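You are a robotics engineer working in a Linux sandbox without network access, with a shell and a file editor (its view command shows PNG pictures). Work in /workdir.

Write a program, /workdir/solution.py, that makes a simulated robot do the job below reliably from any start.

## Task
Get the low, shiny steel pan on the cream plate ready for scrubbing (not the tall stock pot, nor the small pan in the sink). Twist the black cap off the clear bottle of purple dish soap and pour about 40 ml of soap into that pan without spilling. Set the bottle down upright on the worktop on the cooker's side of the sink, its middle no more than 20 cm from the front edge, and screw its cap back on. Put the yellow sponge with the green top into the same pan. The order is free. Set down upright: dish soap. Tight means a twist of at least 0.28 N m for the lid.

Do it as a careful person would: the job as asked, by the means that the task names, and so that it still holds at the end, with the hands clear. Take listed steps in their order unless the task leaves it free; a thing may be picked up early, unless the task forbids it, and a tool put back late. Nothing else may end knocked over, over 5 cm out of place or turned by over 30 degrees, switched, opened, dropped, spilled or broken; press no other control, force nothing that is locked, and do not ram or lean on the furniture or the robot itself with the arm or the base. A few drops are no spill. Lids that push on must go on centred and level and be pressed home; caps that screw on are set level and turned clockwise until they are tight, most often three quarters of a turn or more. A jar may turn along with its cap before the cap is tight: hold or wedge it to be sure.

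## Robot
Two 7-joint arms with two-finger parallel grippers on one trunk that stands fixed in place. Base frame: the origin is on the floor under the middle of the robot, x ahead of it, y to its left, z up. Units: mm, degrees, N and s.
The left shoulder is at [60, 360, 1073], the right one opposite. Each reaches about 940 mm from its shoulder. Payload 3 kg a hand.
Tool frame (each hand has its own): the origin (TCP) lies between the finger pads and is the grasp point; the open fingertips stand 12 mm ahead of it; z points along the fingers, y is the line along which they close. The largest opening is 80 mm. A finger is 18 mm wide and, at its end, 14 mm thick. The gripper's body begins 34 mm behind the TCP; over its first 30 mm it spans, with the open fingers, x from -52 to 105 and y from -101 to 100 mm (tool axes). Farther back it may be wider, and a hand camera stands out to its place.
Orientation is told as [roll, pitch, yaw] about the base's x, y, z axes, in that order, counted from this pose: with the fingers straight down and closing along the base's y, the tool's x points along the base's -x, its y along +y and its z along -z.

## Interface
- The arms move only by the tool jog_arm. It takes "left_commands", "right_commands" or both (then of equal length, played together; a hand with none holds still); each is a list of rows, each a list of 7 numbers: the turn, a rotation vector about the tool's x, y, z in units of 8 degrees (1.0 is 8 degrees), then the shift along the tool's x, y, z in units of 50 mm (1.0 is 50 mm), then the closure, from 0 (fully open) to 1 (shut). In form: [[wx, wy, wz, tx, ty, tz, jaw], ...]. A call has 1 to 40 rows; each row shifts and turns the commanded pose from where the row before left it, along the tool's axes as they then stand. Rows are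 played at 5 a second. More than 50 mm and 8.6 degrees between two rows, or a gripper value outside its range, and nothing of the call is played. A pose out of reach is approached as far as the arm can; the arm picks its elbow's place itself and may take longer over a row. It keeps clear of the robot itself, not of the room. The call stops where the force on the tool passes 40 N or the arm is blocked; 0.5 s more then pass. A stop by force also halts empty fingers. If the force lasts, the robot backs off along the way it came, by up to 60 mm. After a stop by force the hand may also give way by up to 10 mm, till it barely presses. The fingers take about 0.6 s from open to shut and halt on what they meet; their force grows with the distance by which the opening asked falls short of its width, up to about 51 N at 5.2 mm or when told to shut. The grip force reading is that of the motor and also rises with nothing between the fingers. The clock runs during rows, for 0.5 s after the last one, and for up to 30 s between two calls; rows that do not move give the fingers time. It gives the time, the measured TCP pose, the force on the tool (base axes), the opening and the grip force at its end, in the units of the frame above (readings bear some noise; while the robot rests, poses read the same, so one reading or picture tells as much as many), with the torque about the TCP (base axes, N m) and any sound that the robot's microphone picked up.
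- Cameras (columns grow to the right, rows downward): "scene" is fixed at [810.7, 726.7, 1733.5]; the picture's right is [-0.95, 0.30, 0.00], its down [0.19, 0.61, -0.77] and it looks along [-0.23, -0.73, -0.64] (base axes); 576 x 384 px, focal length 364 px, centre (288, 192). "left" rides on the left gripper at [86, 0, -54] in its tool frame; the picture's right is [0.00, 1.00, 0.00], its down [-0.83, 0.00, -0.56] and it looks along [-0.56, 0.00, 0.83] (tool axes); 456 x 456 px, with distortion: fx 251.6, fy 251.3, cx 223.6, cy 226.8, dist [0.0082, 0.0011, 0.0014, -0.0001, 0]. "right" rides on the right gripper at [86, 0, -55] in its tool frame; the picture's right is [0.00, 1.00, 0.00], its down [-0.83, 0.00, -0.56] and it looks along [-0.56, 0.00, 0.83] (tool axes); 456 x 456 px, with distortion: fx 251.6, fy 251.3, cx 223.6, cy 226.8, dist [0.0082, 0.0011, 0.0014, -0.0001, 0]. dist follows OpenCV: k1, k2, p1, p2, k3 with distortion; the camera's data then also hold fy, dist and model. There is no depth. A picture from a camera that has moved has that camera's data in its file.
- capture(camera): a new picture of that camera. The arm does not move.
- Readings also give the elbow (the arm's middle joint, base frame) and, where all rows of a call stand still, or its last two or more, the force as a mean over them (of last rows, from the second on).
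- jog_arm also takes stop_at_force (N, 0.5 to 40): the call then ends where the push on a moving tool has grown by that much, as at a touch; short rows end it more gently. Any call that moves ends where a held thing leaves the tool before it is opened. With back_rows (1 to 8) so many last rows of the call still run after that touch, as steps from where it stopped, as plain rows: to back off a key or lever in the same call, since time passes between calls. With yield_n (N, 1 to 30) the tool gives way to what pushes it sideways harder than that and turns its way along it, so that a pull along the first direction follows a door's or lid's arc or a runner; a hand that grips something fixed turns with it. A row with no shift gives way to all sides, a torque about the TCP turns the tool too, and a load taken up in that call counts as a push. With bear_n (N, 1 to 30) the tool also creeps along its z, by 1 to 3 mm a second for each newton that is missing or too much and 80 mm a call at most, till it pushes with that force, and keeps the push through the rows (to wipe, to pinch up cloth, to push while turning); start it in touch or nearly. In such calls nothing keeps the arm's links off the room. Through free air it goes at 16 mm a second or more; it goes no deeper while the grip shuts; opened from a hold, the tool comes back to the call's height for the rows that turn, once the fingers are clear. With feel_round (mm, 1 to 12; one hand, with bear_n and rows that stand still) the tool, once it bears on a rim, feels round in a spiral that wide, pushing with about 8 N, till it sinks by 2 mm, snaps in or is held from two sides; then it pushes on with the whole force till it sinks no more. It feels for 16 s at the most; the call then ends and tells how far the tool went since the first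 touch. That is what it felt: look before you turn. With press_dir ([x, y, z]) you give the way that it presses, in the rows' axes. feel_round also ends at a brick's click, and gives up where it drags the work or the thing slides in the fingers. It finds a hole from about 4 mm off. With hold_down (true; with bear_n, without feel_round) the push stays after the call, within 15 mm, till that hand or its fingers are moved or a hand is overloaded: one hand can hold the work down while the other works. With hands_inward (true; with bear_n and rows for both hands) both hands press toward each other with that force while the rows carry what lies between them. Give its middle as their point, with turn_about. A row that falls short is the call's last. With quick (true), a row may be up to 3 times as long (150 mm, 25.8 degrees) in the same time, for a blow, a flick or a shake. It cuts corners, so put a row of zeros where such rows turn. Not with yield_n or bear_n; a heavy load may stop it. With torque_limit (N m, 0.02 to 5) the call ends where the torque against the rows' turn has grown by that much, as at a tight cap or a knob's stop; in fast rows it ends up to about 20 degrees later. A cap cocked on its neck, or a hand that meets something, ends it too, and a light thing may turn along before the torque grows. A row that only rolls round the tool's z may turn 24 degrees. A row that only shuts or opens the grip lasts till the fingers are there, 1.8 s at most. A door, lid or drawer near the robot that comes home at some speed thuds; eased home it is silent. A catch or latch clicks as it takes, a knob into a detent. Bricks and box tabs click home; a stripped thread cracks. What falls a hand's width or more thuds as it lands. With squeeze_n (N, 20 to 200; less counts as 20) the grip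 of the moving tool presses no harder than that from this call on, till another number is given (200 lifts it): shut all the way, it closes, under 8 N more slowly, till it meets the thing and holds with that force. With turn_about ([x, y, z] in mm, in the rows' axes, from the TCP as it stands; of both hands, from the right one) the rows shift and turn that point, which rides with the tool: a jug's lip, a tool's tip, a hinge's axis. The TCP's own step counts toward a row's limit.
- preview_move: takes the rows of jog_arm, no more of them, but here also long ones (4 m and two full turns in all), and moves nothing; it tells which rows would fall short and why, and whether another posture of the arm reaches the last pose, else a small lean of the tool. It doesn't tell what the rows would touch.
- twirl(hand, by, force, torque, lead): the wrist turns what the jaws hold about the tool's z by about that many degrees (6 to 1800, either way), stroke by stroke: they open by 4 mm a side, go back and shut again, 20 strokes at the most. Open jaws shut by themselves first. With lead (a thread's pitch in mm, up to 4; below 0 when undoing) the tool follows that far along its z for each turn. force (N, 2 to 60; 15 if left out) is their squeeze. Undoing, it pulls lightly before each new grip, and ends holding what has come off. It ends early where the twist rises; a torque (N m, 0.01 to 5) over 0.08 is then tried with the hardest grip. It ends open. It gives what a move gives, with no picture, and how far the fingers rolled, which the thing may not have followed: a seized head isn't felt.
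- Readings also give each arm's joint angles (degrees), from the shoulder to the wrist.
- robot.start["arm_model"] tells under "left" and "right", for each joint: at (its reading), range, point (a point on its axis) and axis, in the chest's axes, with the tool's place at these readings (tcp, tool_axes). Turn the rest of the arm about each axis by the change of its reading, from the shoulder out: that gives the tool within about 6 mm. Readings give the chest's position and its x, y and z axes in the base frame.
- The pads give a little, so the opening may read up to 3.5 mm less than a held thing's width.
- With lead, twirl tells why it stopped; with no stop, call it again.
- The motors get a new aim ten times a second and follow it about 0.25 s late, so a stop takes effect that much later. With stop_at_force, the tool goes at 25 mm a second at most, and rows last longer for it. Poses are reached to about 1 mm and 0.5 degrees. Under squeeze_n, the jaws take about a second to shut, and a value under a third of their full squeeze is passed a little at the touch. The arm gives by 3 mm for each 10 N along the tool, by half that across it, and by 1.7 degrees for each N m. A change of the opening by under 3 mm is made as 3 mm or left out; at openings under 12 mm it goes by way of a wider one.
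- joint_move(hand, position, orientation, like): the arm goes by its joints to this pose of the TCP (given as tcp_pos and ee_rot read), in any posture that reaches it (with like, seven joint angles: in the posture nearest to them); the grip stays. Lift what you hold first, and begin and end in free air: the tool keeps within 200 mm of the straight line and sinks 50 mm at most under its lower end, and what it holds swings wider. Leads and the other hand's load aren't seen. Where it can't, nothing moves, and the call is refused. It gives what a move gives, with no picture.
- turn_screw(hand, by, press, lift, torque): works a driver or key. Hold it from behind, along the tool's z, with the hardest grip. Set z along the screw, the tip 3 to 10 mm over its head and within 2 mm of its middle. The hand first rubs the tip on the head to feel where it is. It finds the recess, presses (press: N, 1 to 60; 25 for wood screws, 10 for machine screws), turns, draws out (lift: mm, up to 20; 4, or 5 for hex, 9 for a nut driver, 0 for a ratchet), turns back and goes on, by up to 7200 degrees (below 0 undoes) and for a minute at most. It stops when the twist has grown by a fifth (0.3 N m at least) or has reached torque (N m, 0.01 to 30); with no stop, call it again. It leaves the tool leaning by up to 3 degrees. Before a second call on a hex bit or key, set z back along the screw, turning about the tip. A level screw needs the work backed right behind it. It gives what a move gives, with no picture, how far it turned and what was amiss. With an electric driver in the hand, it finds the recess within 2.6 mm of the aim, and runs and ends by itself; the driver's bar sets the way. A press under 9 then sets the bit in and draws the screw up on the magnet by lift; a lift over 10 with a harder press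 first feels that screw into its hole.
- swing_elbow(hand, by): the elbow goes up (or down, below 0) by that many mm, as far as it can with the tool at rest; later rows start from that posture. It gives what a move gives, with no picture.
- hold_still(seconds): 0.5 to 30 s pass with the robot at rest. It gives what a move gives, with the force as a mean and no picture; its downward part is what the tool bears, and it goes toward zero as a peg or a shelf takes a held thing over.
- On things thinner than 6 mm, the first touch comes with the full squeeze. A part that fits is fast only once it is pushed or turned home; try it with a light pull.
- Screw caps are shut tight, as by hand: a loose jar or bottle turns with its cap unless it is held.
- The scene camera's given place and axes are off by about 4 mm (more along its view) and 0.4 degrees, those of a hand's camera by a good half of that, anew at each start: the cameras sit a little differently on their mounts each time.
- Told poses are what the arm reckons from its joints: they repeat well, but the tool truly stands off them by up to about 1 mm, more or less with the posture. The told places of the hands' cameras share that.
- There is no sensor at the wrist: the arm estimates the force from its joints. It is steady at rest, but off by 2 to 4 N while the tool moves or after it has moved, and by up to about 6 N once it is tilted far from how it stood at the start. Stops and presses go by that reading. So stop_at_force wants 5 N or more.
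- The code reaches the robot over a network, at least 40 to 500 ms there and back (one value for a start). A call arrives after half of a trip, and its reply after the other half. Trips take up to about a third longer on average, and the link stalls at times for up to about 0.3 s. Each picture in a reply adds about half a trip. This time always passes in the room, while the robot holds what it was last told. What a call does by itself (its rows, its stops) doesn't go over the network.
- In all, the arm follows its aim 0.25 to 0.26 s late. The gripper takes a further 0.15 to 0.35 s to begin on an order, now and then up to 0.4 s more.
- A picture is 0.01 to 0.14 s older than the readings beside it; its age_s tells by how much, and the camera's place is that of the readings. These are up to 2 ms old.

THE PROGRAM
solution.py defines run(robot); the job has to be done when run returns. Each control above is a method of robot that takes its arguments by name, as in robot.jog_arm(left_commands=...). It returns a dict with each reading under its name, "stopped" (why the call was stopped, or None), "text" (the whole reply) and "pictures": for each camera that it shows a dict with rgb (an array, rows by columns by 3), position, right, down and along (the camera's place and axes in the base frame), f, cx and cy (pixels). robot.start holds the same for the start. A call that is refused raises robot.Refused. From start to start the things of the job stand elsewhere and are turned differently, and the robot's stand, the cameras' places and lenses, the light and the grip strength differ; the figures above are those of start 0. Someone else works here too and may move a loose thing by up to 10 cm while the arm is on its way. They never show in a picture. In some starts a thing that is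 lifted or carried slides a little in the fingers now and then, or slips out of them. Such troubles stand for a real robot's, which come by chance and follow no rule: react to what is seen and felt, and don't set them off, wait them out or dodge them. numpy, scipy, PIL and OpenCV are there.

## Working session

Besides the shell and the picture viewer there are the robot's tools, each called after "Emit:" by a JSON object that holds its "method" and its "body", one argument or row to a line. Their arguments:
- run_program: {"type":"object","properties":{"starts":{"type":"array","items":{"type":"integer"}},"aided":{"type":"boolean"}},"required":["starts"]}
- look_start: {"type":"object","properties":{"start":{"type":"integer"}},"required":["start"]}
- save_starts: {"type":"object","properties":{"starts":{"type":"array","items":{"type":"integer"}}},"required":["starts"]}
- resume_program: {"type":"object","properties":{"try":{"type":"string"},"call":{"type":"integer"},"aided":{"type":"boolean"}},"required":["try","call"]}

Start 0 reads:
time_s: 0.0
left_tcp_pos: [464.1, 141.8, 1390.0]
left_ee_rot: [0.0, 0.0, 0.0]
left_force: [0.0, 0.0, 0.0]
left_wrist_torque: [0.0, 0.0, 0.0]
left_opening: 79.9
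left_grip_force: 0.1
left_joint angles: [20.0, -9.0, 7.1, 80.6, 1.2, 108.3, 27.3]
left_elbow: [86.0, 340.0, 1398.1]
right_tcp_pos: [416.0, -249.8, 1348.6]
right_ee_rot: [0.0, 0.1, 0.0]
right_force: [0.0, 0.0, 0.0]
right_wrist_torque: [0.0, 0.0, 0.0]
right_opening: 79.9
right_grip_force: 0.0
right_joint angles: [6.9, -27.7, 6.8, 104.8, 3.2, 102.8, 13.7]
right_elbow: [-15.0, -359.0, 1390.9]
chest position: [-0.0, -0.1, 1072.8]
chest axes: [[1.0, -0.0002, 0.0], [0.0002, 1.0, 0.0], [0.0, 0.0, 1.0]]
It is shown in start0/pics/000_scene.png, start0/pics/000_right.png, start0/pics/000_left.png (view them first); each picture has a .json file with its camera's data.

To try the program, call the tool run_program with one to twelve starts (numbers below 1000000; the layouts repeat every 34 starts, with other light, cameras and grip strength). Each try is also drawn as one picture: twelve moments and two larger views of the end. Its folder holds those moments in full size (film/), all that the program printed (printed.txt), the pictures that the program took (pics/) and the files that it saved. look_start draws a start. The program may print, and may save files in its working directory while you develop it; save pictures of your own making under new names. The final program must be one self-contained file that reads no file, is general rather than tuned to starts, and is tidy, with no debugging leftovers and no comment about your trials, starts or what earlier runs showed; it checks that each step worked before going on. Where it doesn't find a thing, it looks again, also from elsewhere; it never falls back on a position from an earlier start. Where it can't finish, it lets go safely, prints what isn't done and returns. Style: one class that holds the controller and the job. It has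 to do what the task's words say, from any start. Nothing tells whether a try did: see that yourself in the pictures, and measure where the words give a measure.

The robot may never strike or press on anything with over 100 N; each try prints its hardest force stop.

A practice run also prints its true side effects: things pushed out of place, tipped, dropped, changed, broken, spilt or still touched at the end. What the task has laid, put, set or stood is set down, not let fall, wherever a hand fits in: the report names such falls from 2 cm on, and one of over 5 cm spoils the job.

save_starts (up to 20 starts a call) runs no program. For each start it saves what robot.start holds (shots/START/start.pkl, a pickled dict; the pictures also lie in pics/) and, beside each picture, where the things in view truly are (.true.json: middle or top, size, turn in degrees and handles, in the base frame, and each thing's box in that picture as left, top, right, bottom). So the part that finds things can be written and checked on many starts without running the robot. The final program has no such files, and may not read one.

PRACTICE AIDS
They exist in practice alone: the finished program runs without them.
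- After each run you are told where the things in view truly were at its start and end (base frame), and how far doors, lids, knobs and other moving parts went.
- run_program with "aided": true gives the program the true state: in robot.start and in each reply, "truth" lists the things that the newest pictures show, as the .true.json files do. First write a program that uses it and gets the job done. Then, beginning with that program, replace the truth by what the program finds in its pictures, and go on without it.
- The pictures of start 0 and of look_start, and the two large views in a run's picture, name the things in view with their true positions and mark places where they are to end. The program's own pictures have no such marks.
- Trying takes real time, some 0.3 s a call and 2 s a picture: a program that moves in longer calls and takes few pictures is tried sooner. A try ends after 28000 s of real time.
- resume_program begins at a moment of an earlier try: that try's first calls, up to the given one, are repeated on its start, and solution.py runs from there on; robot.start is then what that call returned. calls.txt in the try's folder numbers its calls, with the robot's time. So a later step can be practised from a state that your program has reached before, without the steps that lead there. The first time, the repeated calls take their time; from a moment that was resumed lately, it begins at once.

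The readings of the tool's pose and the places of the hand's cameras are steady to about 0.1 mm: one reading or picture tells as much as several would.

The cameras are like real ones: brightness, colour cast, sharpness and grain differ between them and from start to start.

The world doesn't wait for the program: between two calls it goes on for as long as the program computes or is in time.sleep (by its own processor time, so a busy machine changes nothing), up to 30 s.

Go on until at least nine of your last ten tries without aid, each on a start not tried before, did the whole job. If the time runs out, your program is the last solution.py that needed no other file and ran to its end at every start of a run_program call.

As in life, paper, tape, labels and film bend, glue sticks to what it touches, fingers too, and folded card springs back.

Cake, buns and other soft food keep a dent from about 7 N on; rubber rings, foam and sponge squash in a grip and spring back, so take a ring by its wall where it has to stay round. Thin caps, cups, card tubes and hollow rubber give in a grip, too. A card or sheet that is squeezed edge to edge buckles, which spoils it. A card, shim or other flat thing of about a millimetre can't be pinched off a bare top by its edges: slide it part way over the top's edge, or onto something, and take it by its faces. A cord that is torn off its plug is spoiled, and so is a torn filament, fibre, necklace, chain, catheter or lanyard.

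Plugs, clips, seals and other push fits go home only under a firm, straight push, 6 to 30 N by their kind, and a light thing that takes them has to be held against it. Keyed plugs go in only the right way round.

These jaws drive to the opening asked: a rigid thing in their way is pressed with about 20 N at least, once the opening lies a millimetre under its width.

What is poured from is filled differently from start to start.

```bash
cd /workdir; ls -laR . | head -50; cat start0/pics/*.json; nproc; python3 -c "import cv2, scipy, numpy; print(cv2.__version__, scipy.__version__, numpy.__version__)"; pip list 2>/dev/null
```

```text
.:
total 16
drwxr-xr-x  4 agent agent 4096 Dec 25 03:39 .
drwxr-xr-x 22 root  root  4096 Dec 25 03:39 ..
drwxr-xr-x  2 agent agent 4096 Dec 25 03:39 pics
drwxr-xr-x  3 agent agent 4096 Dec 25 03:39 start0

./pics:
total 8
drwxr-xr-x 2 agent agent 4096 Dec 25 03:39 .
drwxr-xr-x 4 agent agent 4096 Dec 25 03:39 ..

./start0:
total 12
drwxr-xr-x 3 agent agent 4096 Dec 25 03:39 .
drwxr-xr-x 4 agent agent 4096 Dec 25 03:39 ..
drwxr-xr-x 2 agent agent 4096 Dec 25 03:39 pics

./start0/pics:
total 984
drwxr-xr-x 2 agent agent   4096 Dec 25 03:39 .
drwxr-xr-x 3 agent agent   4096 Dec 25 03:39 ..
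-rw-r--r-- 1 agent agent    271 Jan  1  1970 000_left.json
-rw-r--r-- 1 agent agent 313000 Jan  1  1970 000_left.png
-rw-r--r-- 1 agent agent    274 Jan  1  1970 000_right.json
-rw-r--r-- 1 agent agent 324056 Jan  1  1970 000_right.png
-rw-r--r-- 1 agent agent    195 Jan  1  1970 000_scene.json
-rw-r--r-- 1 agent agent 340147 Jan  1  1970 000_scene.png
{"position": [378.1, 142.5, 1443.6], "right": [0.0008, 1.0, -0.0016], "down": [0.8267, 0.0003, 0.5626], "along": [0.5626, -0.0017, -0.8267], "f": 251.6, "cx": 223.6, "cy": 226.8, "fy": 251.3, "dist": [0.0082, 0.0011, 0.0014, -0.0001, 0], "model": "radial", "age_s": 0.03}{"position": [330.5, -250.6, 1404.0], "right": [0.0003, 1.0, -0.0002], "down": [0.8277, -0.0002, 0.5611], "along": [0.5611, -0.0003, -0.8277], "f": 251.6, "cx": 223.6, "cy": 226.8, "fy": 251.3, "dist": [0.0082, 0.0011, 0.0014, -0.0001, 0], "model": "radial", "age_s": 0.034}{"position": [810.7, 726.7, 1733.5], "right": [-0.9531, 0.3028, 0.0], "down": [0.193, 0.6074, -0.7706], "along": [-0.2333, -0.7345, -0.6373], "f": 363.6, "cx": 288.0, "cy": 192.0, "age_s": 0.069}2
4.12.0 1.16.1 2.3.5
```

View /workdir/start0/pics/000_scene.png

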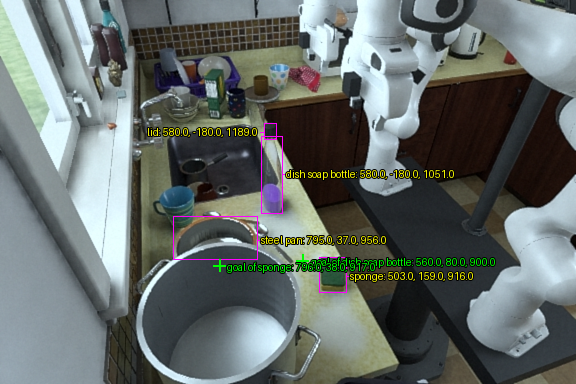

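View /workdir/start0/pics/000_left.png

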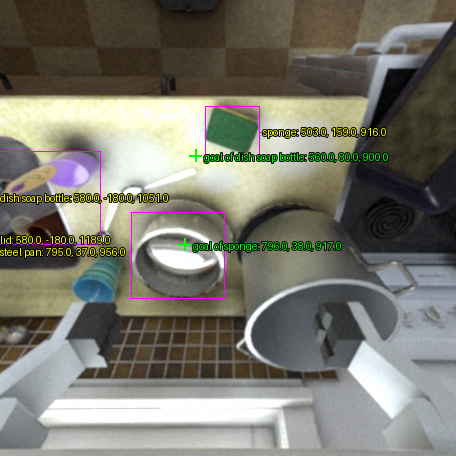

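View /workdir/start0/pics/000_right.png

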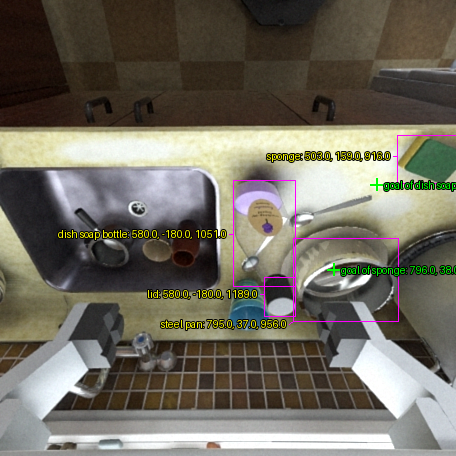

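Emit:
{"method": "save_starts", "body": {
  "starts": [0,1,2,3,4,5,6,7,8,9,10,11,12,13,14,15,16,17,18,19]
}}

```text
shots/0: start.pkl, pics/000_scene.true.json, pics/000_right.true.json, pics/000_left.true.json
shots/1: start.pkl, pics/000_scene.true.json, pics/000_right.true.json, pics/000_left.true.json
shots/2: start.pkl, pics/000_scene.true.json, pics/000_right.true.json, pics/000_left.true.json
shots/3: start.pkl, pics/000_scene.true.json, pics/000_right.true.json, pics/000_left.true.json
shots/4: start.pkl, pics/000_scene.true.json, pics/000_right.true.json, pics/000_left.true.json
shots/5: start.pkl, pics/000_scene.true.json, pics/000_right.true.json, pics/000_left.true.json
shots/6: start.pkl, pics/000_scene.true.json, pics/000_right.true.json, pics/000_left.true.json
shots/7: start.pkl, pics/000_scene.true.json, pics/000_right.true.json, pics/000_left.true.json
shots/8: start.pkl, pics/000_scene.true.json, pics/000_right.true.json, pics/000_left.true.json
shots/9: start.pkl, pics/000_scene.true.json, pics/000_right.true.json, pics/000_left.true.json
shots/10: start.pkl, pics/000_scene.true.json, pics/000_right.true.json, pics/000_left.true.json
shots/11: start.pkl, pics/000_scene.true.json, pics/000_right.true.json, pics/000_left.true.json
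shots/12: start.pkl, pics/000_scene.true.json, pics/000_right.true.json, pics/000_left.true.json
shots/13: start.pkl, pics/000_scene.true.json, pics/000_right.true.json, pics/000_left.true.json
shots/14: start.pkl, pics/000_scene.true.json, pics/000_right.true.json, pics/000_left.true.json
shots/15: start.pkl, pics/000_scene.true.json, pics/000_right.true.json, pics/000_left.true.json
shots/16: start.pkl, pics/000_scene.true.json, pics/000_right.true.json, pics/000_left.true.json
shots/17: start.pkl, pics/000_scene.true.json, pics/000_right.true.json, pics/000_left.true.json
shots/18: start.pkl, pics/000_scene.true.json, pics/000_right.true.json, pics/000_left.true.json
shots/19: start.pkl, pics/000_scene.true.json, pics/000_right.true.json, pics/000_left.true.json
```

```bash
cd /workdir; ls -la shots/0 shots/0/pics; for c in scene left right; do cat shots/0/pics/000_$c.true.json; echo; done; python3 -c "
import pickle, pprint
d=pickle.load(open('shots/0/start.pkl','rb'))
for k,v in d.items():
    if k=='pictures':
        for c,p in v.items(): print(c,{a:(b if a!='rgb' else b.shape) for a,b in p.items()})
    else: print(k, repr(v))
"
```

```text
shots/0:
total 1884
drwxr-xr-x  3 agent agent    4096 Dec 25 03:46 .
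drwxr-xr-x 22 agent agent    4096 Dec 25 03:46 ..
drwxr-xr-x  2 agent agent    4096 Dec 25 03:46 pics
-rw-r--r--  1 agent agent 1915978 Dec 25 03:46 start.pkl

shots/0/pics:
total 1012
drwxr-xr-x 2 agent agent   4096 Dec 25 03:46 .
drwxr-xr-x 3 agent agent   4096 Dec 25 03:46 ..
-rw-r--r-- 1 agent agent    271 Jan  1  1970 000_left.json
-rw-r--r-- 1 agent agent 321989 Jan  1  1970 000_left.png
-rw-r--r-- 1 agent agent    835 Jan  1  1970 000_left.true.json
-rw-r--r-- 1 agent agent    274 Jan  1  1970 000_right.json
-rw-r--r-- 1 agent agent 333491 Jan  1  1970 000_right.png
-rw-r--r-- 1 agent agent    836 Jan  1  1970 000_right.true.json
-rw-r--r-- 1 agent agent    195 Jan  1  1970 000_scene.json
-rw-r--r-- 1 agent agent 343578 Jan  1  1970 000_scene.png
-rw-r--r-- 1 agent agent    836 Jan  1  1970 000_scene.true.json
{"time_s": 0.0, "things": [{"name": "dish soap bottle", "centre": [580.0, -180.0, 1051.0], "size": [99.0, 61.0, 303.0], "yaw": -90.0, "tilt": 0, "foot_top_z": [900.0, 1203.0], "box": [261, 136, 282, 214]}, {"name": "steel pan", "centre": [795.0, 37.0, 956.0], "size": [208.0, 203.0, 92.0], "yaw": -90.0, "tilt": 2, "foot_top_z": [906.0, 1007.0], "box": [173, 216, 257, 259]}, {"name": "sink bench", "top": [560.0, 80.0, 900.0], "size": [600.0, 180.0], "yaw": -90.0}, {"name": "sponge", "centre": [503.0, 159.0, 916.0], "corners": [[546.0, 191.0, 929.0], [490.0, 211.0, 917.0], [460.0, 127.0, 903.0], [516.0, 107.0, 917.0]], "top_z": 932.0, "box": [319, 257, 346, 292]}, {"name": "lid", "centre": [580.0, -180.0, 1189.0], "size": [34.0, 34.0, 34.0], "yaw": -90.0, "tilt": 0, "foot_top_z": [1172.0, 1206.0], "box": [264, 123, 276, 139]}]}
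{"time_s": 0.0, "things": [{"name": "dish soap bottle", "centre": [580.0, -180.0, 1051.0], "size": [99.0, 61.0, 303.0], "yaw": -90.0, "tilt": 0, "foot_top_z": [900.0, 1203.0], "box": [-11, 151, 100, 244]}, {"name": "steel pan", "centre": [795.0, 37.0, 956.0], "size": [208.0, 203.0, 92.0], "yaw": -90.0, "tilt": 2, "foot_top_z": [906.0, 1007.0], "box": [131, 212, 224, 298]}, {"name": "sink bench", "top": [560.0, 80.0, 900.0], "size": [600.0, 180.0], "yaw": -90.0}, {"name": "sponge", "centre": [503.0, 159.0, 916.0], "corners": [[546.0, 191.0, 929.0], [490.0, 211.0, 917.0], [460.0, 127.0, 903.0], [516.0, 107.0, 917.0]], "top_z": 932.0, "box": [205, 106, 259, 155]}, {"name": "lid", "centre": [580.0, -180.0, 1189.0], "size": [34.0, 34.0, 34.0], "yaw": -90.0, "tilt": 0, "foot_top_z": [1172.0, 1206.0], "box": [-11, 234, -6, 249]}]}
{"time_s": 0.0, "things": [{"name": "dish soap bottle", "centre": [580.0, -180.0, 1051.0], "size": [99.0, 61.0, 303.0], "yaw": -90.0, "tilt": 0, "foot_top_z": [900.0, 1203.0], "box": [233, 180, 295, 286]}, {"name": "steel pan", "centre": [795.0, 37.0, 956.0], "size": [208.0, 203.0, 92.0], "yaw": -90.0, "tilt": 2, "foot_top_z": [906.0, 1007.0], "box": [293, 238, 398, 321]}, {"name": "sink bench", "top": [560.0, 80.0, 900.0], "size": [600.0, 180.0], "yaw": -90.0}, {"name": "sponge", "centre": [503.0, 159.0, 916.0], "corners": [[546.0, 191.0, 929.0], [490.0, 211.0, 917.0], [460.0, 127.0, 903.0], [516.0, 107.0, 917.0]], "top_z": 932.0, "box": [397, 135, 458, 183]}, {"name": "lid", "centre": [580.0, -180.0, 1189.0], "size": [34.0, 34.0, 34.0], "yaw": -90.0, "tilt": 0, "foot_top_z": [1172.0, 1206.0], "box": [264, 277, 295, 316]}]}
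stopped None
text 'time_s: 0.0\nleft_tcp_pos: [464.1, 141.8, 1390.0]\nleft_ee_rot: [0.0, 0.0, 0.0]\nleft_force: [0.0, 0.0, 0.0]\nleft_wrist_torque: [0.0, 0.0, 0.0]\nleft_opening: 79.9\nleft_grip_force: 0.1\nleft_joint angles: [20.0, -9.0, 7.1, 80.6, 1.2, 108.3, 27.3]\nleft_elbow: [86.0, 340.0, 1398.1]\nright_tcp_pos: [416.0, -249.8, 1348.6]\nright_ee_rot: [0.0, 0.1, 0.0]\nright_force: [0.0, 0.0, 0.0]\nright_wrist_torque: [0.0, 0.0, 0.0]\nright_opening: 79.9\nright_grip_force: 0.0\nright_joint angles: [6.9, -27.7, 6.8, 104.8, 3.2, 102.8, 13.7]\nright_elbow: [-15.0, -359.0, 1390.9]\nchest position: [-0.0, -0.1, 1072.8]\nchest axes: [[1.0, -0.0002, 0.0], [0.0002, 1.0, 0.0], [0.0, 0.0, 1.0]]'
time_s 0.0
left_tcp_pos [464.1, 141.8, 1390.0]
left_ee_rot [0.0, 0.0, 0.0]
left_force [0.0, 0.0, 0.0]
left_wrist_torque [0.0, 0.0, 0.0]
left_opening 79.9
left_grip_force 0.1
left_joint angles [20.0, -9.0, 7.1, 80.6, 1.2, 108.3, 27.3]
left_elbow [86.0, 340.0, 1398.1]
right_tcp_pos [416.0, -249.8, 1348.6]
right_ee_rot [0.0, 0.1, 0.0]
right_force [0.0, 0.0, 0.0]
right_wrist_torque [0.0, 0.0, 0.0]
right_opening 79.9
right_grip_force 0.0
right_joint angles [6.9, -27.7, 6.8, 104.8, 3.2, 102.8, 13.7]
right_elbow [-15.0, -359.0, 1390.9]
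chest position [-0.0, -0.1, 1072.8]
chest axes [[1.0, -0.0002, 0.0], [0.0002, 1.0, 0.0], [0.0, 0.0, 1.0]]
scene {'position': array([ 810.7,  726.7, 1733.5]), 'right': array([-0.9531,  0.3028,  0.    ]), 'down': array([ 0.193 ,  0.6074, -0.7706]), 'along': array([-0.2333, -0.7345, -0.6373]), 'f': 363.6, 'cx': 288.0, 'cy': 192.0, 'age_s': 0.069, 'rgb': (384, 576, 3)}
right {'position': array([ 330.5, -250.6, 1404. ]), 'right': array([ 3.e-04,  1.e+00, -2.e-04]), 'down': array([ 8.277e-01, -2.000e-04,  5.611e-01]), 'along': array([ 5.611e-01, -3.000e-04, -8.277e-01]), 'f': 251.6, 'cx': 223.6, 'cy': 226.8, 'fy': 251.3, 'dist': array([ 0.0082,  0.0011,  0.0014, -0.0001,  0.    ]), 'model': 'radial', 'age_s': 0.034, 'rgb': (456, 456, 3)}
left {'position': array([ 378.1,  142.5, 1443.6]), 'right': array([ 8.0e-04,  1.0e+00, -1.6e-03]), 'down': array([8.267e-01, 3.000e-04, 5.626e-01]), 'along': array([ 0.5626, -0.0017, -0.8267]), 'f': 251.6, 'cx': 223.6, 'cy': 226.8, 'fy': 251.3, 'dist': array([ 0.0082,  0.0011,  0.0014, -0.0001,  0.    ]), 'model': 'radial', 'age_s': 0.03, 'rgb': (456, 456, 3)}
arm_model {'left': {'at': [20.03, -9.01, 7.06, 80.6, 1.18, 108.29, 27.34], 'range': [[-164.0, 164.0], [-99.0, 99.0], [-164.0, 164.0], [6.0, 174.0], [-164.0, 164.0], [-33.0, 179.0], [-209.0, 119.0]], 'point': [[60.0, 360.0, 0.0], [60.0, 360.0, 0.0], [13.5, 377.0, 312.1], [86.0, 339.7, 324.9], [385.9, 182.6, 524.1], [385.9, 182.6, 524.1], [464.1, 142.1, 417.1]], 'axis': [[0.0, 0.0, -1.0], [0.3426, 0.9395, 0.0], [0.1471, -0.0537, -0.9877], [0.454, 0.8908, 0.0192], [-0.8429, 0.4364, -0.3147], [0.4598, 0.888, -0.0003], [-0.0006, 0.0007, 1.0]], 'slides': [False, False, False, False, False, False, False], 'tcp': [464.1, 142.0, 317.1], 'tool_axes': [[-1.0, 0.0007, -0.0006], [0.0007, 1.0, -0.0007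], [0.0006, -0.0007, -1.0]]}, 'right': {'at': [6.95, -27.65, 6.77, 104.78, 3.24, 102.75, 13.68], 'range': [[-164.0, 164.0], [-99.0, 99.0], [-164.0, 164.0], [6.0, 174.0], [-164.0, 164.0], [-33.0, 179.0], [-209.0, 119.0]], 'point': [[60.0, -360.0, 0.0], [60.0, -360.0, 0.0], [-85.6, -377.7, 279.9], [-14.7, -359.3, 317.9], [330.7, -270.6, 482.6], [330.7, -270.6, 482.6], [416.0, -249.9, 375.5]], 'axis': [[0.0, 0.0, 1.0], [-0.1209, 0.9927, 0.0], [-0.4607, -0.0561, 0.8858], [-0.2237, 0.9731, -0.0547], [0.948, 0.2303, 0.2196], [-0.2362, 0.9717, 0.0004], [-0.0012, 0.0001, -1.0]], 'slides': [False, False, False, False, False, False, False], 'tcp': [415.9, -249.8, 275.5], 'tool_axes': [[-1.0, 0.0004, 0.0012], [0.0004, 1.0, 0.0001], [-0.0012, 0.0001, -1.0]]}}
```

Emit:
{"method": "save_starts", "body": {
  "starts": [20,21,22,23,24,25,26,27,28,29,30,31,32,33,34,35,36,37,38,39]
}}

```text
shots/20: start.pkl, pics/000_scene.true.json, pics/000_right.true.json, pics/000_left.true.json
shots/21: start.pkl, pics/000_scene.true.json, pics/000_right.true.json, pics/000_left.true.json
shots/22: start.pkl, pics/000_scene.true.json, pics/000_right.true.json, pics/000_left.true.json
shots/23: start.pkl, pics/000_scene.true.json, pics/000_right.true.json, pics/000_left.true.json
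shots/24: start.pkl, pics/000_scene.true.json, pics/000_right.true.json, pics/000_left.true.json
shots/25: start.pkl, pics/000_scene.true.json, pics/000_right.true.json, pics/000_left.true.json
shots/26: start.pkl, pics/000_scene.true.json, pics/000_right.true.json, pics/000_left.true.json
shots/27: start.pkl, pics/000_scene.true.json, pics/000_right.true.json, pics/000_left.true.json
shots/28: start.pkl, pics/000_scene.true.json, pics/000_right.true.json, pics/000_left.true.json
shots/29: start.pkl, pics/000_scene.true.json, pics/000_right.true.json, pics/000_left.true.json
shots/30: start.pkl, pics/000_scene.true.json, pics/000_right.true.json, pics/000_left.true.json
shots/31: start.pkl, pics/000_scene.true.json, pics/000_right.true.json, pics/000_left.true.json
shots/32: start.pkl, pics/000_scene.true.json, pics/000_right.true.json, pics/000_left.true.json
shots/33: start.pkl, pics/000_scene.true.json, pics/000_right.true.json, pics/000_left.true.json
shots/34: start.pkl, pics/000_scene.true.json, pics/000_right.true.json, pics/000_left.true.json
shots/35: start.pkl, pics/000_scene.true.json, pics/000_right.true.json, pics/000_left.true.json
shots/36: start.pkl, pics/000_scene.true.json, pics/000_right.true.json, pics/000_left.true.json
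shots/37: start.pkl, pics/000_scene.true.json, pics/000_right.true.json, pics/000_left.true.json
shots/38: start.pkl, pics/000_scene.true.json, pics/000_right.true.json, pics/000_left.true.json
shots/39: start.pkl, pics/000_scene.true.json, pics/000_right.true.json, pics/000_left.true.json
```

```bash
cd /workdir; mkdir -p dev; cat > dev/tab.py <<'E'
import json,pickle,numpy as np
for s in range(40):
    t={}
    for c in ['scene','left','right']:
        for th in json.load(open(f'shots/{s}/pics/000_{c}.true.json'))['things']: t[th['name']]=th
    d=pickle.load(open(f'shots/{s}/start.pkl','rb'))
    b=t['dish soap bottle'];p=t['steel pan'];sp=t['sponge'];k=t['sink bench'];l=t['lid']
    co=np.array(sp['corners']); e=co[1]-co[2]; 
    print(s,'B',b['centre'],b['size'],b['yaw'],'P',p['centre'],p['size'],p['yaw'],p['tilt'],'S',sp['centre'],round(np.degrees(np.arctan2(e[1],e[0]))),round(np.linalg.norm(e)),'K',k['top'],k['yaw'],'L',l['centre'],l['yaw'])
    print('      ',d['left_tcp_pos'],d['left_ee_rot'],d['right_tcp_pos'],d['right_ee_rot'],d['pictures']['scene']['position'],d['pictures']['scene']['f'],d['pictures']['left']['f'],d['pictures']['right']['f'], d['chest position'])
E
python3 dev/tab.py
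cat > dev/mont.py <<'E'
import cv2,numpy as np,sys
def mont(fs,cols,out,scale=1):
    ims=[cv2.imread(f) for f in fs]
    ims=[cv2.resize(i,None,fx=scale,fy=scale,interpolation=cv2.INTER_CUBIC if scale>1 else cv2.INTER_AREA) for i in ims]
    h=max(i.shape[0] for i in ims);w=max(i.shape[1] for i in ims)
    rows=(len(ims)+cols-1)//cols
    M=np.zeros((rows*h,cols*w,3),np.uint8)
    for k,i in enumerate(ims):
        M[k//cols*h:k//cols*h+i.shape[0],k%cols*w:k%cols*w+i.shape[1]]=i
        cv2.putText(M,fs[k][-28:],(k%cols*w+3,k//cols*h+14),0,0.45,(0,255,255),1)
    cv2.imwrite(out,M)
if __name__=='__main__':
    mont(sys.argv[4:],int(sys.argv[2]),sys.argv[1],float(sys.argv[3]))
E
python3 dev/mont.py dev/m1.png 3 1 $(for s in 1 2 3 4 5 6 7 8 9; do echo shots/$s/pics/000_scene.png; done)
python3 dev/mont.py dev/m2.png 4 1 $(for s in 1 2 3 4 5 6; do echo shots/$s/pics/000_right.png shots/$s/pics/000_left.png; done)
```

```text
0 B [580.0, -180.0, 1051.0] [99.0, 61.0, 303.0] -90.0 P [795.0, 37.0, 956.0] [208.0, 203.0, 92.0] -90.0 2 S [503.0, 159.0, 916.0] 70 90 K [560.0, 80.0, 900.0] -90.0 L [580.0, -180.0, 1189.0] -90.0
       [464.1, 141.8, 1390.0] [0.0, 0.0, 0.0] [416.0, -249.8, 1348.6] [0.0, 0.1, 0.0] [ 810.7  726.7 1733.5] 363.6 251.6 251.6 [-0.0, -0.1, 1072.8]
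1 B [622.0, -126.0, 1051.0] [99.0, 61.0, 303.0] 69.0 P [845.0, 87.0, 956.0] [208.0, 203.0, 92.0] -90.0 2 S [563.0, 147.0, 916.0] 2 60 K [610.0, 130.0, 900.0] -90.0 L [622.0, -126.0, 1189.0] 69.0
       [441.6, 201.1, 1398.3] [0.0, 0.1, 0.0] [459.9, -154.6, 1378.3] [0.0, 0.0, 0.0] [ 334.8  812.  1650.4] 334.1 251.6 251.6 [-0.0, 0.1, 1072.9]
2 B [663.0, -253.0, 1051.0] [99.0, 61.0, 303.0] 52.0 P [895.0, -13.0, 956.0] [208.0, 203.0, 92.0] -90.0 2 S [588.0, 119.0, 916.0] 71 90 K [660.0, 30.0, 900.0] -90.0 L [663.0, -253.0, 1189.0] 52.0
       [396.4, 108.1, 1418.4] [0.0, 0.2, 0.0] [440.4, -202.7, 1421.7] [0.0, 0.0, 0.0] [1068.6 -680.8 1600.3] 385.3 251.6 251.6 [-0.1, 0.1, 1073.1]
3 B [661.0, -173.0, 1051.0] [99.0, 61.0, 303.0] -101.0 P [895.0, 37.0, 956.0] [208.0, 203.0, 92.0] -90.0 2 S [601.0, 45.0, 916.0] 34 62 K [660.0, 80.0, 900.0] -90.0 L [661.0, -173.0, 1189.0] -101.0
       [458.5, 158.9, 1385.7] [0.0, 0.0, 0.0] [374.2, -168.7, 1431.5] [0.0, 0.0, 0.0] [ 959.8 -613.9 1720.4] 405.9 251.6 251.6 [0.0, -0.0, 1072.9]
4 B [614.0, -132.0, 1051.0] [99.0, 61.0, 303.0] -1.0 P [845.0, 87.0, 956.0] [208.0, 203.0, 92.0] -90.0 2 S [547.0, 396.0, 916.0] 41 89 K [610.0, 130.0, 900.0] -90.0 L [614.0, -132.0, 1189.0] -1.0
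       [450.0, 180.0, 1337.1] [0.0, 0.1, -0.1] [395.1, -110.8, 1424.7] [0.0, -0.1, 0.0] [ 863.4 -507.9 1800.1] 453.5 251.6 251.6 [0.1, 0.0, 1073.1]
5 B [630.0, -180.0, 1051.0] [99.0, 61.0, 303.0] -90.0 P [845.0, 37.0, 956.0] [208.0, 203.0, 92.0] -90.0 2 S [546.0, 152.0, 916.0] 79 60 K [610.0, 80.0, 900.0] -90.0 L [630.0, -180.0, 1189.0] -90.0
       [439.5, 205.3, 1345.8] [0.0, 0.0, 0.0] [379.3, -157.9, 1431.7] [0.0, 0.0, -0.1] [  89.5 -464.3 1604. ] 494.2 251.6 251.6 [0.0, -0.1, 1073.3]
6 B [630.0, -180.0, 1051.0] [99.0, 61.0, 303.0] -90.0 P [845.0, 37.0, 956.0] [208.0, 203.0, 92.0] -90.0 2 S [549.0, 187.0, 916.0] 41 65 K [610.0, 80.0, 900.0] -90.0 L [630.0, -180.0, 1189.0] -90.0
       [391.1, 125.0, 1415.1] [0.0, 0.0, 0.0] [519.6, -196.0, 1351.2] [0.0, 0.0, 0.0] [ 883.2  612.  1842.6] 381.5 251.6 251.6 [-0.0, -0.1, 1072.8]
7 B [680.0, -130.0, 1051.0] [99.0, 61.0, 303.0] -90.0 P [895.0, 87.0, 956.0] [208.0, 203.0, 92.0] -90.0 2 S [596.0, 76.0, 916.0] 14 62 K [660.0, 130.0, 900.0] -90.0 L [680.0, -130.0, 1189.0] -90.0
       [551.9, 271.0, 1340.3] [0.0, -0.1, 0.0] [432.1, -220.5, 1413.9] [0.0, 0.0, 0.0] [ 720.9  849.4 1741.1] 356.0 251.6 251.6 [-0.0, 0.1, 1073.1]
8 B [580.0, -230.0, 1051.0] [99.0, 61.0, 303.0] -90.0 P [795.0, -13.0, 956.0] [208.0, 203.0, 92.0] -90.0 2 S [506.0, 16.0, 916.0] 85 62 K [560.0, 30.0, 900.0] -90.0 L [580.0, -230.0, 1189.0] -90.0
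       [328.0, 72.0, 1427.8] [0.0, 0.0, 0.0] [471.8, -326.5, 1342.1] [0.0, -0.1, -0.2] [ 874.   587.5 1803.7] 385.2 251.6 251.6 [0.0, -0.0, 1073.1]
9 B [680.0, -130.0, 1051.0] [99.0, 61.0, 303.0] -90.0 P [895.0, 87.0, 956.0] [208.0, 203.0, 92.0] -90.0 2 S [589.0, 117.0, 916.0] 73 90 K [660.0, 130.0, 900.0] -90.0 L [680.0, -130.0, 1189.0] -90.0
       [530.4, 233.9, 1338.6] [0.0, 0.0, 0.0] [431.5, -220.1, 1395.4] [0.0, 0.0, 0.1] [ 501.7  887.6 1627.6] 344.7 251.6 251.6 [0.1, 0.1, 1073.2]
10 B [580.0, -130.0, 1051.0] [99.0, 61.0, 303.0] -90.0 P [795.0, 87.0, 956.0] [208.0, 203.0, 92.0] -90.0 2 S [495.0, 186.0, 916.0] 53 90 K [560.0, 130.0, 900.0] -90.0 L [580.0, -130.0, 1189.0] -90.0
       [456.4, 166.7, 1394.8] [0.0, 0.1, 0.1] [386.5, -138.5, 1409.4] [0.0, 0.0, 0.0] [  37.   659.8 1616.1] 347.8 251.6 251.6 [-0.1, 0.1, 1072.9]
11 B [626.0, -149.0, 1051.0] [99.0, 61.0, 303.0] 86.0 P [845.0, 87.0, 956.0] [208.0, 203.0, 92.0] -90.0 2 S [541.0, 224.0, 916.0] 51 90 K [610.0, 130.0, 900.0] -90.0 L [626.0, -149.0, 1189.0] 86.0
       [432.5, 219.8, 1382.2] [0.0, 0.1, -0.1] [441.1, -202.1, 1355.4] [0.0, 0.0, 0.0] [ 984.  -549.7 1690.1] 410.7 251.6 251.6 [-0.1, -0.1, 1073.0]
12 B [630.0, -130.0, 1051.0] [99.0, 61.0, 303.0] -90.0 P [845.0, 87.0, 956.0] [208.0, 203.0, 92.0] -90.0 2 S [543.0, 218.0, 916.0] 38 89 K [610.0, 130.0, 900.0] -90.0 L [630.0, -130.0, 1189.0] -90.0
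       [422.4, 238.4, 1367.0] [0.0, 0.0, -0.1] [488.3, -233.2, 1368.0] [0.0, -0.1, 0.0] [ 466.2  817.5 1686.7] 329.3 251.6 251.6 [0.0, 0.1, 1073.1]
13 B [580.0, -180.0, 1051.0] [99.0, 61.0, 303.0] -90.0 P [795.0, 37.0, 956.0] [208.0, 203.0, 92.0] -90.0 2 S [509.0, 291.0, 916.0] 58 62 K [560.0, 80.0, 900.0] -90.0 L [580.0, -180.0, 1189.0] -90.0
       [449.6, 182.8, 1367.3] [0.2, 0.0, 0.0] [536.1, -251.3, 1350.8] [0.0, 0.0, 0.0] [ 936.4 -901.  1880.6] 527.5 251.6 251.6 [-0.0, 0.0, 1073.1]
14 B [561.0, -146.0, 1051.0] [99.0, 61.0, 303.0] -140.0 P [795.0, 87.0, 956.0] [208.0, 203.0, 92.0] -90.0 2 S [512.0, 72.0, 916.0] 15 60 K [560.0, 130.0, 900.0] -90.0 L [561.0, -146.0, 1189.0] -140.0
       [463.9, 142.7, 1334.8] [0.0, 0.0, 0.0] [485.0, -202.3, 1361.3] [0.0, -0.1, 0.0] [ 825.4  672.  1851.6] 374.2 251.6 251.6 [-0.1, -0.1, 1073.0]
15 B [580.0, -180.0, 1051.0] [99.0, 61.0, 303.0] -90.0 P [795.0, 37.0, 956.0] [208.0, 203.0, 92.0] -90.0 2 S [510.0, 260.0, 916.0] 25 61 K [560.0, 80.0, 900.0] -90.0 L [580.0, -180.0, 1189.0] -90.0
       [452.0, 176.9, 1360.1] [0.0, 0.1, 0.0] [422.7, -238.3, 1420.7] [0.0, 0.0, 0.0] [ 619.1 -549.  1809.6] 527.5 251.6 251.6 [0.0, -0.0, 1073.0]
16 B [630.0, -230.0, 1051.0] [99.0, 61.0, 303.0] -90.0 P [845.0, -13.0, 956.0] [208.0, 203.0, 92.0] -90.0 2 S [546.0, 290.0, 916.0] 63 89 K [610.0, 30.0, 900.0] -90.0 L [630.0, -230.0, 1189.0] -90.0
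       [376.8, 162.8, 1443.2] [0.2, 0.3, -0.1] [475.5, -218.4, 1382.6] [0.0, 0.0, 0.0] [ 519.8  708.2 1731.1] 334.4 251.6 251.6 [-0.1, 0.0, 1072.9]
17 B [664.0, -257.0, 1051.0] [99.0, 61.0, 303.0] 0.0 P [895.0, -13.0, 956.0] [208.0, 203.0, 92.0] -90.0 2 S [588.0, 183.0, 916.0] 24 93 K [660.0, 30.0, 900.0] -90.0 L [664.0, -257.0, 1189.0] 0.0
       [329.0, 65.9, 1434.1] [0.0, 0.0, -0.1] [411.1, -257.6, 1436.5] [0.0, 0.1, -0.1] [ 728.4 -632.3 1800.6] 388.7 251.6 251.6 [-0.2, 0.2, 1073.0]
18 B [630.0, -130.0, 1051.0] [99.0, 61.0, 303.0] -90.0 P [845.0, 87.0, 956.0] [208.0, 203.0, 92.0] -90.0 2 S [548.0, 139.0, 916.0] 63 91 K [610.0, 130.0, 900.0] -90.0 L [630.0, -130.0, 1189.0] -90.0
       [428.9, 227.2, 1426.7] [0.1, 0.0, -0.1] [432.6, -219.5, 1396.7] [0.1, -0.1, 0.0] [ 870.   768.7 1743.4] 368.3 251.6 251.6 [0.1, -0.1, 1073.1]
19 B [580.0, -130.0, 1051.0] [99.0, 61.0, 303.0] -90.0 P [795.0, 87.0, 956.0] [208.0, 203.0, 92.0] -90.0 2 S [498.0, 174.0, 916.0] 83 60 K [560.0, 130.0, 900.0] -90.0 L [580.0, -130.0, 1189.0] -90.0
       [480.0, 194.2, 1385.0] [0.0, 0.0, 0.0] [437.6, -209.6, 1388.9] [0.0, 0.0, 0.0] [ 249.7  799.8 1619.2] 356.4 251.6 251.6 [-0.1, 0.1, 1073.0]
20 B [622.0, -272.0, 1051.0] [99.0, 61.0, 303.0] 78.0 P [845.0, -13.0, 956.0] [208.0, 203.0, 92.0] -90.0 2 S [534.0, 185.0, 916.0] 81 91 K [610.0, 30.0, 900.0] -90.0 L [622.0, -272.0, 1189.0] 78.0
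       [504.2, 141.5, 1351.3] [0.0, 0.0, 0.0] [484.4, -242.6, 1400.1] [0.0, -0.1, -0.1] [ 701.6 -747.1 1672.2] 431.8 251.6 251.6 [-0.1, -0.0, 1072.9]
21 B [630.0, -130.0, 1051.0] [99.0, 61.0, 303.0] -90.0 P [845.0, 87.0, 956.0] [208.0, 203.0, 92.0] -90.0 2 S [549.0, 43.0, 916.0] 52 90 K [610.0, 130.0, 900.0] -90.0 L [630.0, -130.0, 1189.0] -90.0
       [515.6, 242.5, 1381.8] [0.0, -0.1, 0.0] [425.0, -234.4, 1436.9] [0.0, 0.0, 0.0] [ 717.5  824.  1752.4] 355.9 251.6 251.6 [0.2, 0.1, 1073.0]
22 B [662.0, -177.0, 1051.0] [99.0, 61.0, 303.0] -164.0 P [895.0, 37.0, 956.0] [208.0, 203.0, 92.0] -90.0 2 S [612.0, 180.0, 916.0] 83 65 K [660.0, 80.0, 900.0] -90.0 L [662.0, -177.0, 1189.0] -164.0
       [460.3, 153.5, 1337.5] [0.0, 0.0, 0.0] [524.6, -248.5, 1342.3] [0.0, 0.0, -0.1] [ 789.4  602.1 1881.9] 356.7 251.6 251.6 [-0.1, 0.2, 1072.9]
23 B [662.0, -177.0, 1051.0] [99.0, 61.0, 303.0] 104.0 P [895.0, 37.0, 956.0] [208.0, 203.0, 92.0] -90.0 2 S [602.0, -21.0, 916.0] 65 61 K [660.0, 80.0, 900.0] -90.0 L [662.0, -177.0, 1189.0] 104.0
       [449.4, 183.8, 1389.0] [0.0, 0.0, 0.0] [535.8, -318.2, 1357.3] [0.0, 0.0, 0.0] [ 891.6 -520.3 1882. ] 415.5 251.6 251.6 [0.1, 0.1, 1073.0]
24 B [575.0, -209.0, 1051.0] [99.0, 61.0, 303.0] 84.0 P [795.0, 37.0, 956.0] [208.0, 203.0, 92.0] -90.0 2 S [499.0, 303.0, 916.0] 1 91 K [560.0, 80.0, 900.0] -90.0 L [575.0, -209.0, 1189.0] 84.0
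       [501.7, 248.8, 1351.8] [0.0, 0.0, 0.0] [427.5, -229.1, 1431.4] [0.0, -0.1, 0.1] [ 767.6 -946.7 1898. ] 527.5 251.6 251.6 [0.1, 0.1, 1072.9]
25 B [611.0, -188.0, 1051.0] [99.0, 61.0, 303.0] -15.0 P [845.0, 37.0, 956.0] [208.0, 203.0, 92.0] -90.0 2 S [566.0, 309.0, 916.0] 11 62 K [610.0, 80.0, 900.0] -90.0 L [611.0, -188.0, 1189.0] -15.0
       [443.2, 198.2, 1342.6] [0.1, 0.0, 0.0] [457.8, -159.7, 1403.2] [-0.1, 0.0, 0.0] [ 690.9 -684.9 1669.3] 427.1 251.6 251.6 [-0.1, 0.0, 1072.8]
26 B [630.0, -180.0, 1051.0] [99.0, 61.0, 303.0] -90.0 P [845.0, 37.0, 956.0] [208.0, 203.0, 92.0] -90.0 2 S [574.0, 49.0, 916.0] 1 60 K [610.0, 80.0, 900.0] -90.0 L [630.0, -180.0, 1189.0] -90.0
       [535.2, 206.4, 1337.1] [0.1, 0.0, -0.1] [433.7, -217.7, 1411.4] [0.0, -0.1, -0.1] [ 666.6 -567.2 1783.6] 527.5 251.6 251.6 [-0.0, 0.1, 1072.9]
27 B [561.0, -179.0, 1051.0] [99.0, 61.0, 303.0] -66.0 P [795.0, 37.0, 956.0] [208.0, 203.0, 92.0] -90.0 2 S [492.0, 131.0, 916.0] 8 90 K [560.0, 80.0, 900.0] -90.0 L [561.0, -179.0, 1189.0] -66.0
       [373.6, 170.7, 1430.0] [0.0, 0.0, 0.0] [436.7, -211.4, 1372.9] [0.0, 0.0, 0.0] [ 923.2 -388.3 1872.1] 371.6 251.6 251.6 [-0.0, 0.2, 1072.8]
28 B [571.0, -267.0, 1051.0] [99.0, 61.0, 303.0] -120.0 P [795.0, -13.0, 956.0] [208.0, 203.0, 92.0] -90.0 2 S [501.0, 182.0, 916.0] 76 91 K [560.0, 30.0, 900.0] -90.0 L [571.0, -267.0, 1189.0] -120.0
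       [479.0, 78.1, 1341.9] [0.0, 0.0, 0.0] [370.7, -175.8, 1441.7] [0.0, 0.0, 0.0] [ 790.2 -611.9 1805.9] 467.5 251.6 251.6 [-0.0, 0.0, 1073.1]
29 B [680.0, -180.0, 1051.0] [99.0, 61.0, 303.0] -90.0 P [895.0, 37.0, 956.0] [208.0, 203.0, 92.0] -90.0 2 S [609.0, 338.0, 916.0] 40 90 K [660.0, 80.0, 900.0] -90.0 L [680.0, -180.0, 1189.0] -90.0
       [377.7, 159.0, 1421.3] [0.0, -0.1, -0.1] [451.2, -180.0, 1397.2] [0.1, 0.1, -0.1] [ 885.5  548.5 1900.8] 390.4 251.6 251.6 [-0.1, -0.1, 1073.1]
30 B [621.0, -264.0, 1051.0] [99.0, 61.0, 303.0] 66.0 P [845.0, -13.0, 956.0] [208.0, 203.0, 92.0] -90.0 2 S [542.0, 174.0, 916.0] 4 90 K [610.0, 30.0, 900.0] -90.0 L [621.0, -264.0, 1189.0] 66.0
       [324.9, 86.5, 1429.3] [0.1, 0.0, 0.0] [430.9, -223.7, 1379.2] [0.0, 0.0, 0.0] [ 824.7 -713.9 1671.4] 376.6 251.6 251.6 [-0.1, -0.2, 1073.0]
31 B [680.0, -130.0, 1051.0] [99.0, 61.0, 303.0] -90.0 P [895.0, 87.0, 956.0] [208.0, 203.0, 92.0] -90.0 2 S [620.0, 232.0, 916.0] 15 60 K [660.0, 130.0, 900.0] -90.0 L [680.0, -130.0, 1189.0] -90.0
       [548.1, 264.3, 1350.3] [0.0, 0.0, 0.0] [433.8, -216.6, 1388.9] [0.0, 0.2, 0.1] [ 888.  -549.5 1796.5] 433.4 251.6 251.6 [-0.0, 0.2, 1073.0]
32 B [630.0, -180.0, 1051.0] [99.0, 61.0, 303.0] -90.0 P [845.0, 37.0, 956.0] [208.0, 203.0, 92.0] -90.0 2 S [564.0, 195.0, 916.0] 22 61 K [610.0, 80.0, 900.0] -90.0 L [630.0, -180.0, 1189.0] -90.0
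       [378.2, 159.0, 1428.5] [0.0, 0.0, 0.0] [450.3, -181.0, 1391.0] [0.0, 0.0, 0.0] [ 786.7  672.7 1817.1] 362.5 251.6 251.6 [-0.0, -0.0, 1073.1]
33 B [630.0, -230.0, 1051.0] [99.0, 61.0, 303.0] -90.0 P [845.0, -13.0, 956.0] [208.0, 203.0, 92.0] -90.0 2 S [545.0, 163.0, 916.0] 31 91 K [610.0, 30.0, 900.0] -90.0 L [630.0, -230.0, 1189.0] -90.0
       [475.2, 97.1, 1356.1] [0.0, 0.0, 0.0] [523.2, -257.3, 1383.9] [0.0, 0.0, 0.0] [ 847.5  531.1 1873.1] 369.2 251.6 251.6 [-0.1, -0.2, 1073.1]
34 B [580.0, -180.0, 1051.0] [99.0, 61.0, 303.0] -90.0 P [795.0, 37.0, 956.0] [208.0, 203.0, 92.0] -90.0 2 S [503.0, 159.0, 916.0] 70 90 K [560.0, 80.0, 900.0] -90.0 L [580.0, -180.0, 1189.0] -90.0
       [439.1, 206.2, 1362.6] [0.0, 0.0, 0.0] [449.0, -185.0, 1397.7] [0.0, 0.0, 0.0] [ 775.4 -536.8 1791.2] 407.2 251.6 251.6 [0.1, 0.0, 1073.1]
35 B [622.0, -126.0, 1051.0] [99.0, 61.0, 303.0] 69.0 P [845.0, 87.0, 956.0] [208.0, 203.0, 92.0] -90.0 2 S [563.0, 147.0, 916.0] 2 60 K [610.0, 130.0, 900.0] -90.0 L [622.0, -126.0, 1189.0] 69.0
       [425.0, 233.9, 1386.5] [0.0, 0.0, 0.0] [480.7, -211.5, 1349.4] [-0.1, 0.0, -0.1] [ 810.3 -444.3 1860.5] 406.5 251.6 251.6 [-0.2, 0.0, 1072.9]
36 B [663.0, -253.0, 1051.0] [99.0, 61.0, 303.0] 52.0 P [895.0, -13.0, 956.0] [208.0, 203.0, 92.0] -90.0 2 S [588.0, 119.0, 916.0] 71 90 K [660.0, 30.0, 900.0] -90.0 L [663.0, -253.0, 1189.0] 52.0
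       [502.9, 185.5, 1360.8] [0.0, 0.0, -0.1] [502.3, -244.9, 1374.8] [0.0, 0.0, 0.0] [ 960.2 -611.6 1765.8] 407.1 251.6 251.6 [0.1, -0.0, 1072.9]
37 B [661.0, -173.0, 1051.0] [99.0, 61.0, 303.0] -101.0 P [895.0, 37.0, 956.0] [208.0, 203.0, 92.0] -90.0 2 S [601.0, 45.0, 916.0] 34 62 K [660.0, 80.0, 900.0] -90.0 L [661.0, -173.0, 1189.0] -101.0
       [381.2, 152.9, 1415.6] [0.0, 0.0, 0.0] [499.7, -227.6, 1394.8] [0.0, -0.1, 0.0] [ 788.8  683.1 1806.3] 355.3 251.6 251.6 [-0.0, 0.0, 1073.0]
38 B [614.0, -132.0, 1051.0] [99.0, 61.0, 303.0] -1.0 P [845.0, 87.0, 956.0] [208.0, 203.0, 92.0] -90.0 2 S [547.0, 396.0, 916.0] 41 89 K [610.0, 130.0, 900.0] -90.0 L [614.0, -132.0, 1189.0] -1.0
       [438.3, 207.6, 1423.1] [0.0, 0.1, -0.1] [518.3, -175.0, 1337.9] [0.0, 0.1, 0.0] [ 762.2 -442.3 1884.6] 415.0 251.6 251.6 [0.0, 0.2, 1072.9]
39 B [630.0, -180.0, 1051.0] [99.0, 61.0, 303.0] -90.0 P [845.0, 37.0, 956.0] [208.0, 203.0, 92.0] -90.0 2 S [546.0, 152.0, 916.0] 79 60 K [610.0, 80.0, 900.0] -90.0 L [630.0, -180.0, 1189.0] -90.0
       [395.0, 112.3, 1419.0] [0.0, -0.1, 0.0] [446.9, -189.7, 1401.1] [0.0, 0.1, -0.1] [ 964.  -567.  1699.3] 382.4 251.6 251.6 [-0.1, -0.1, 1072.9]
```

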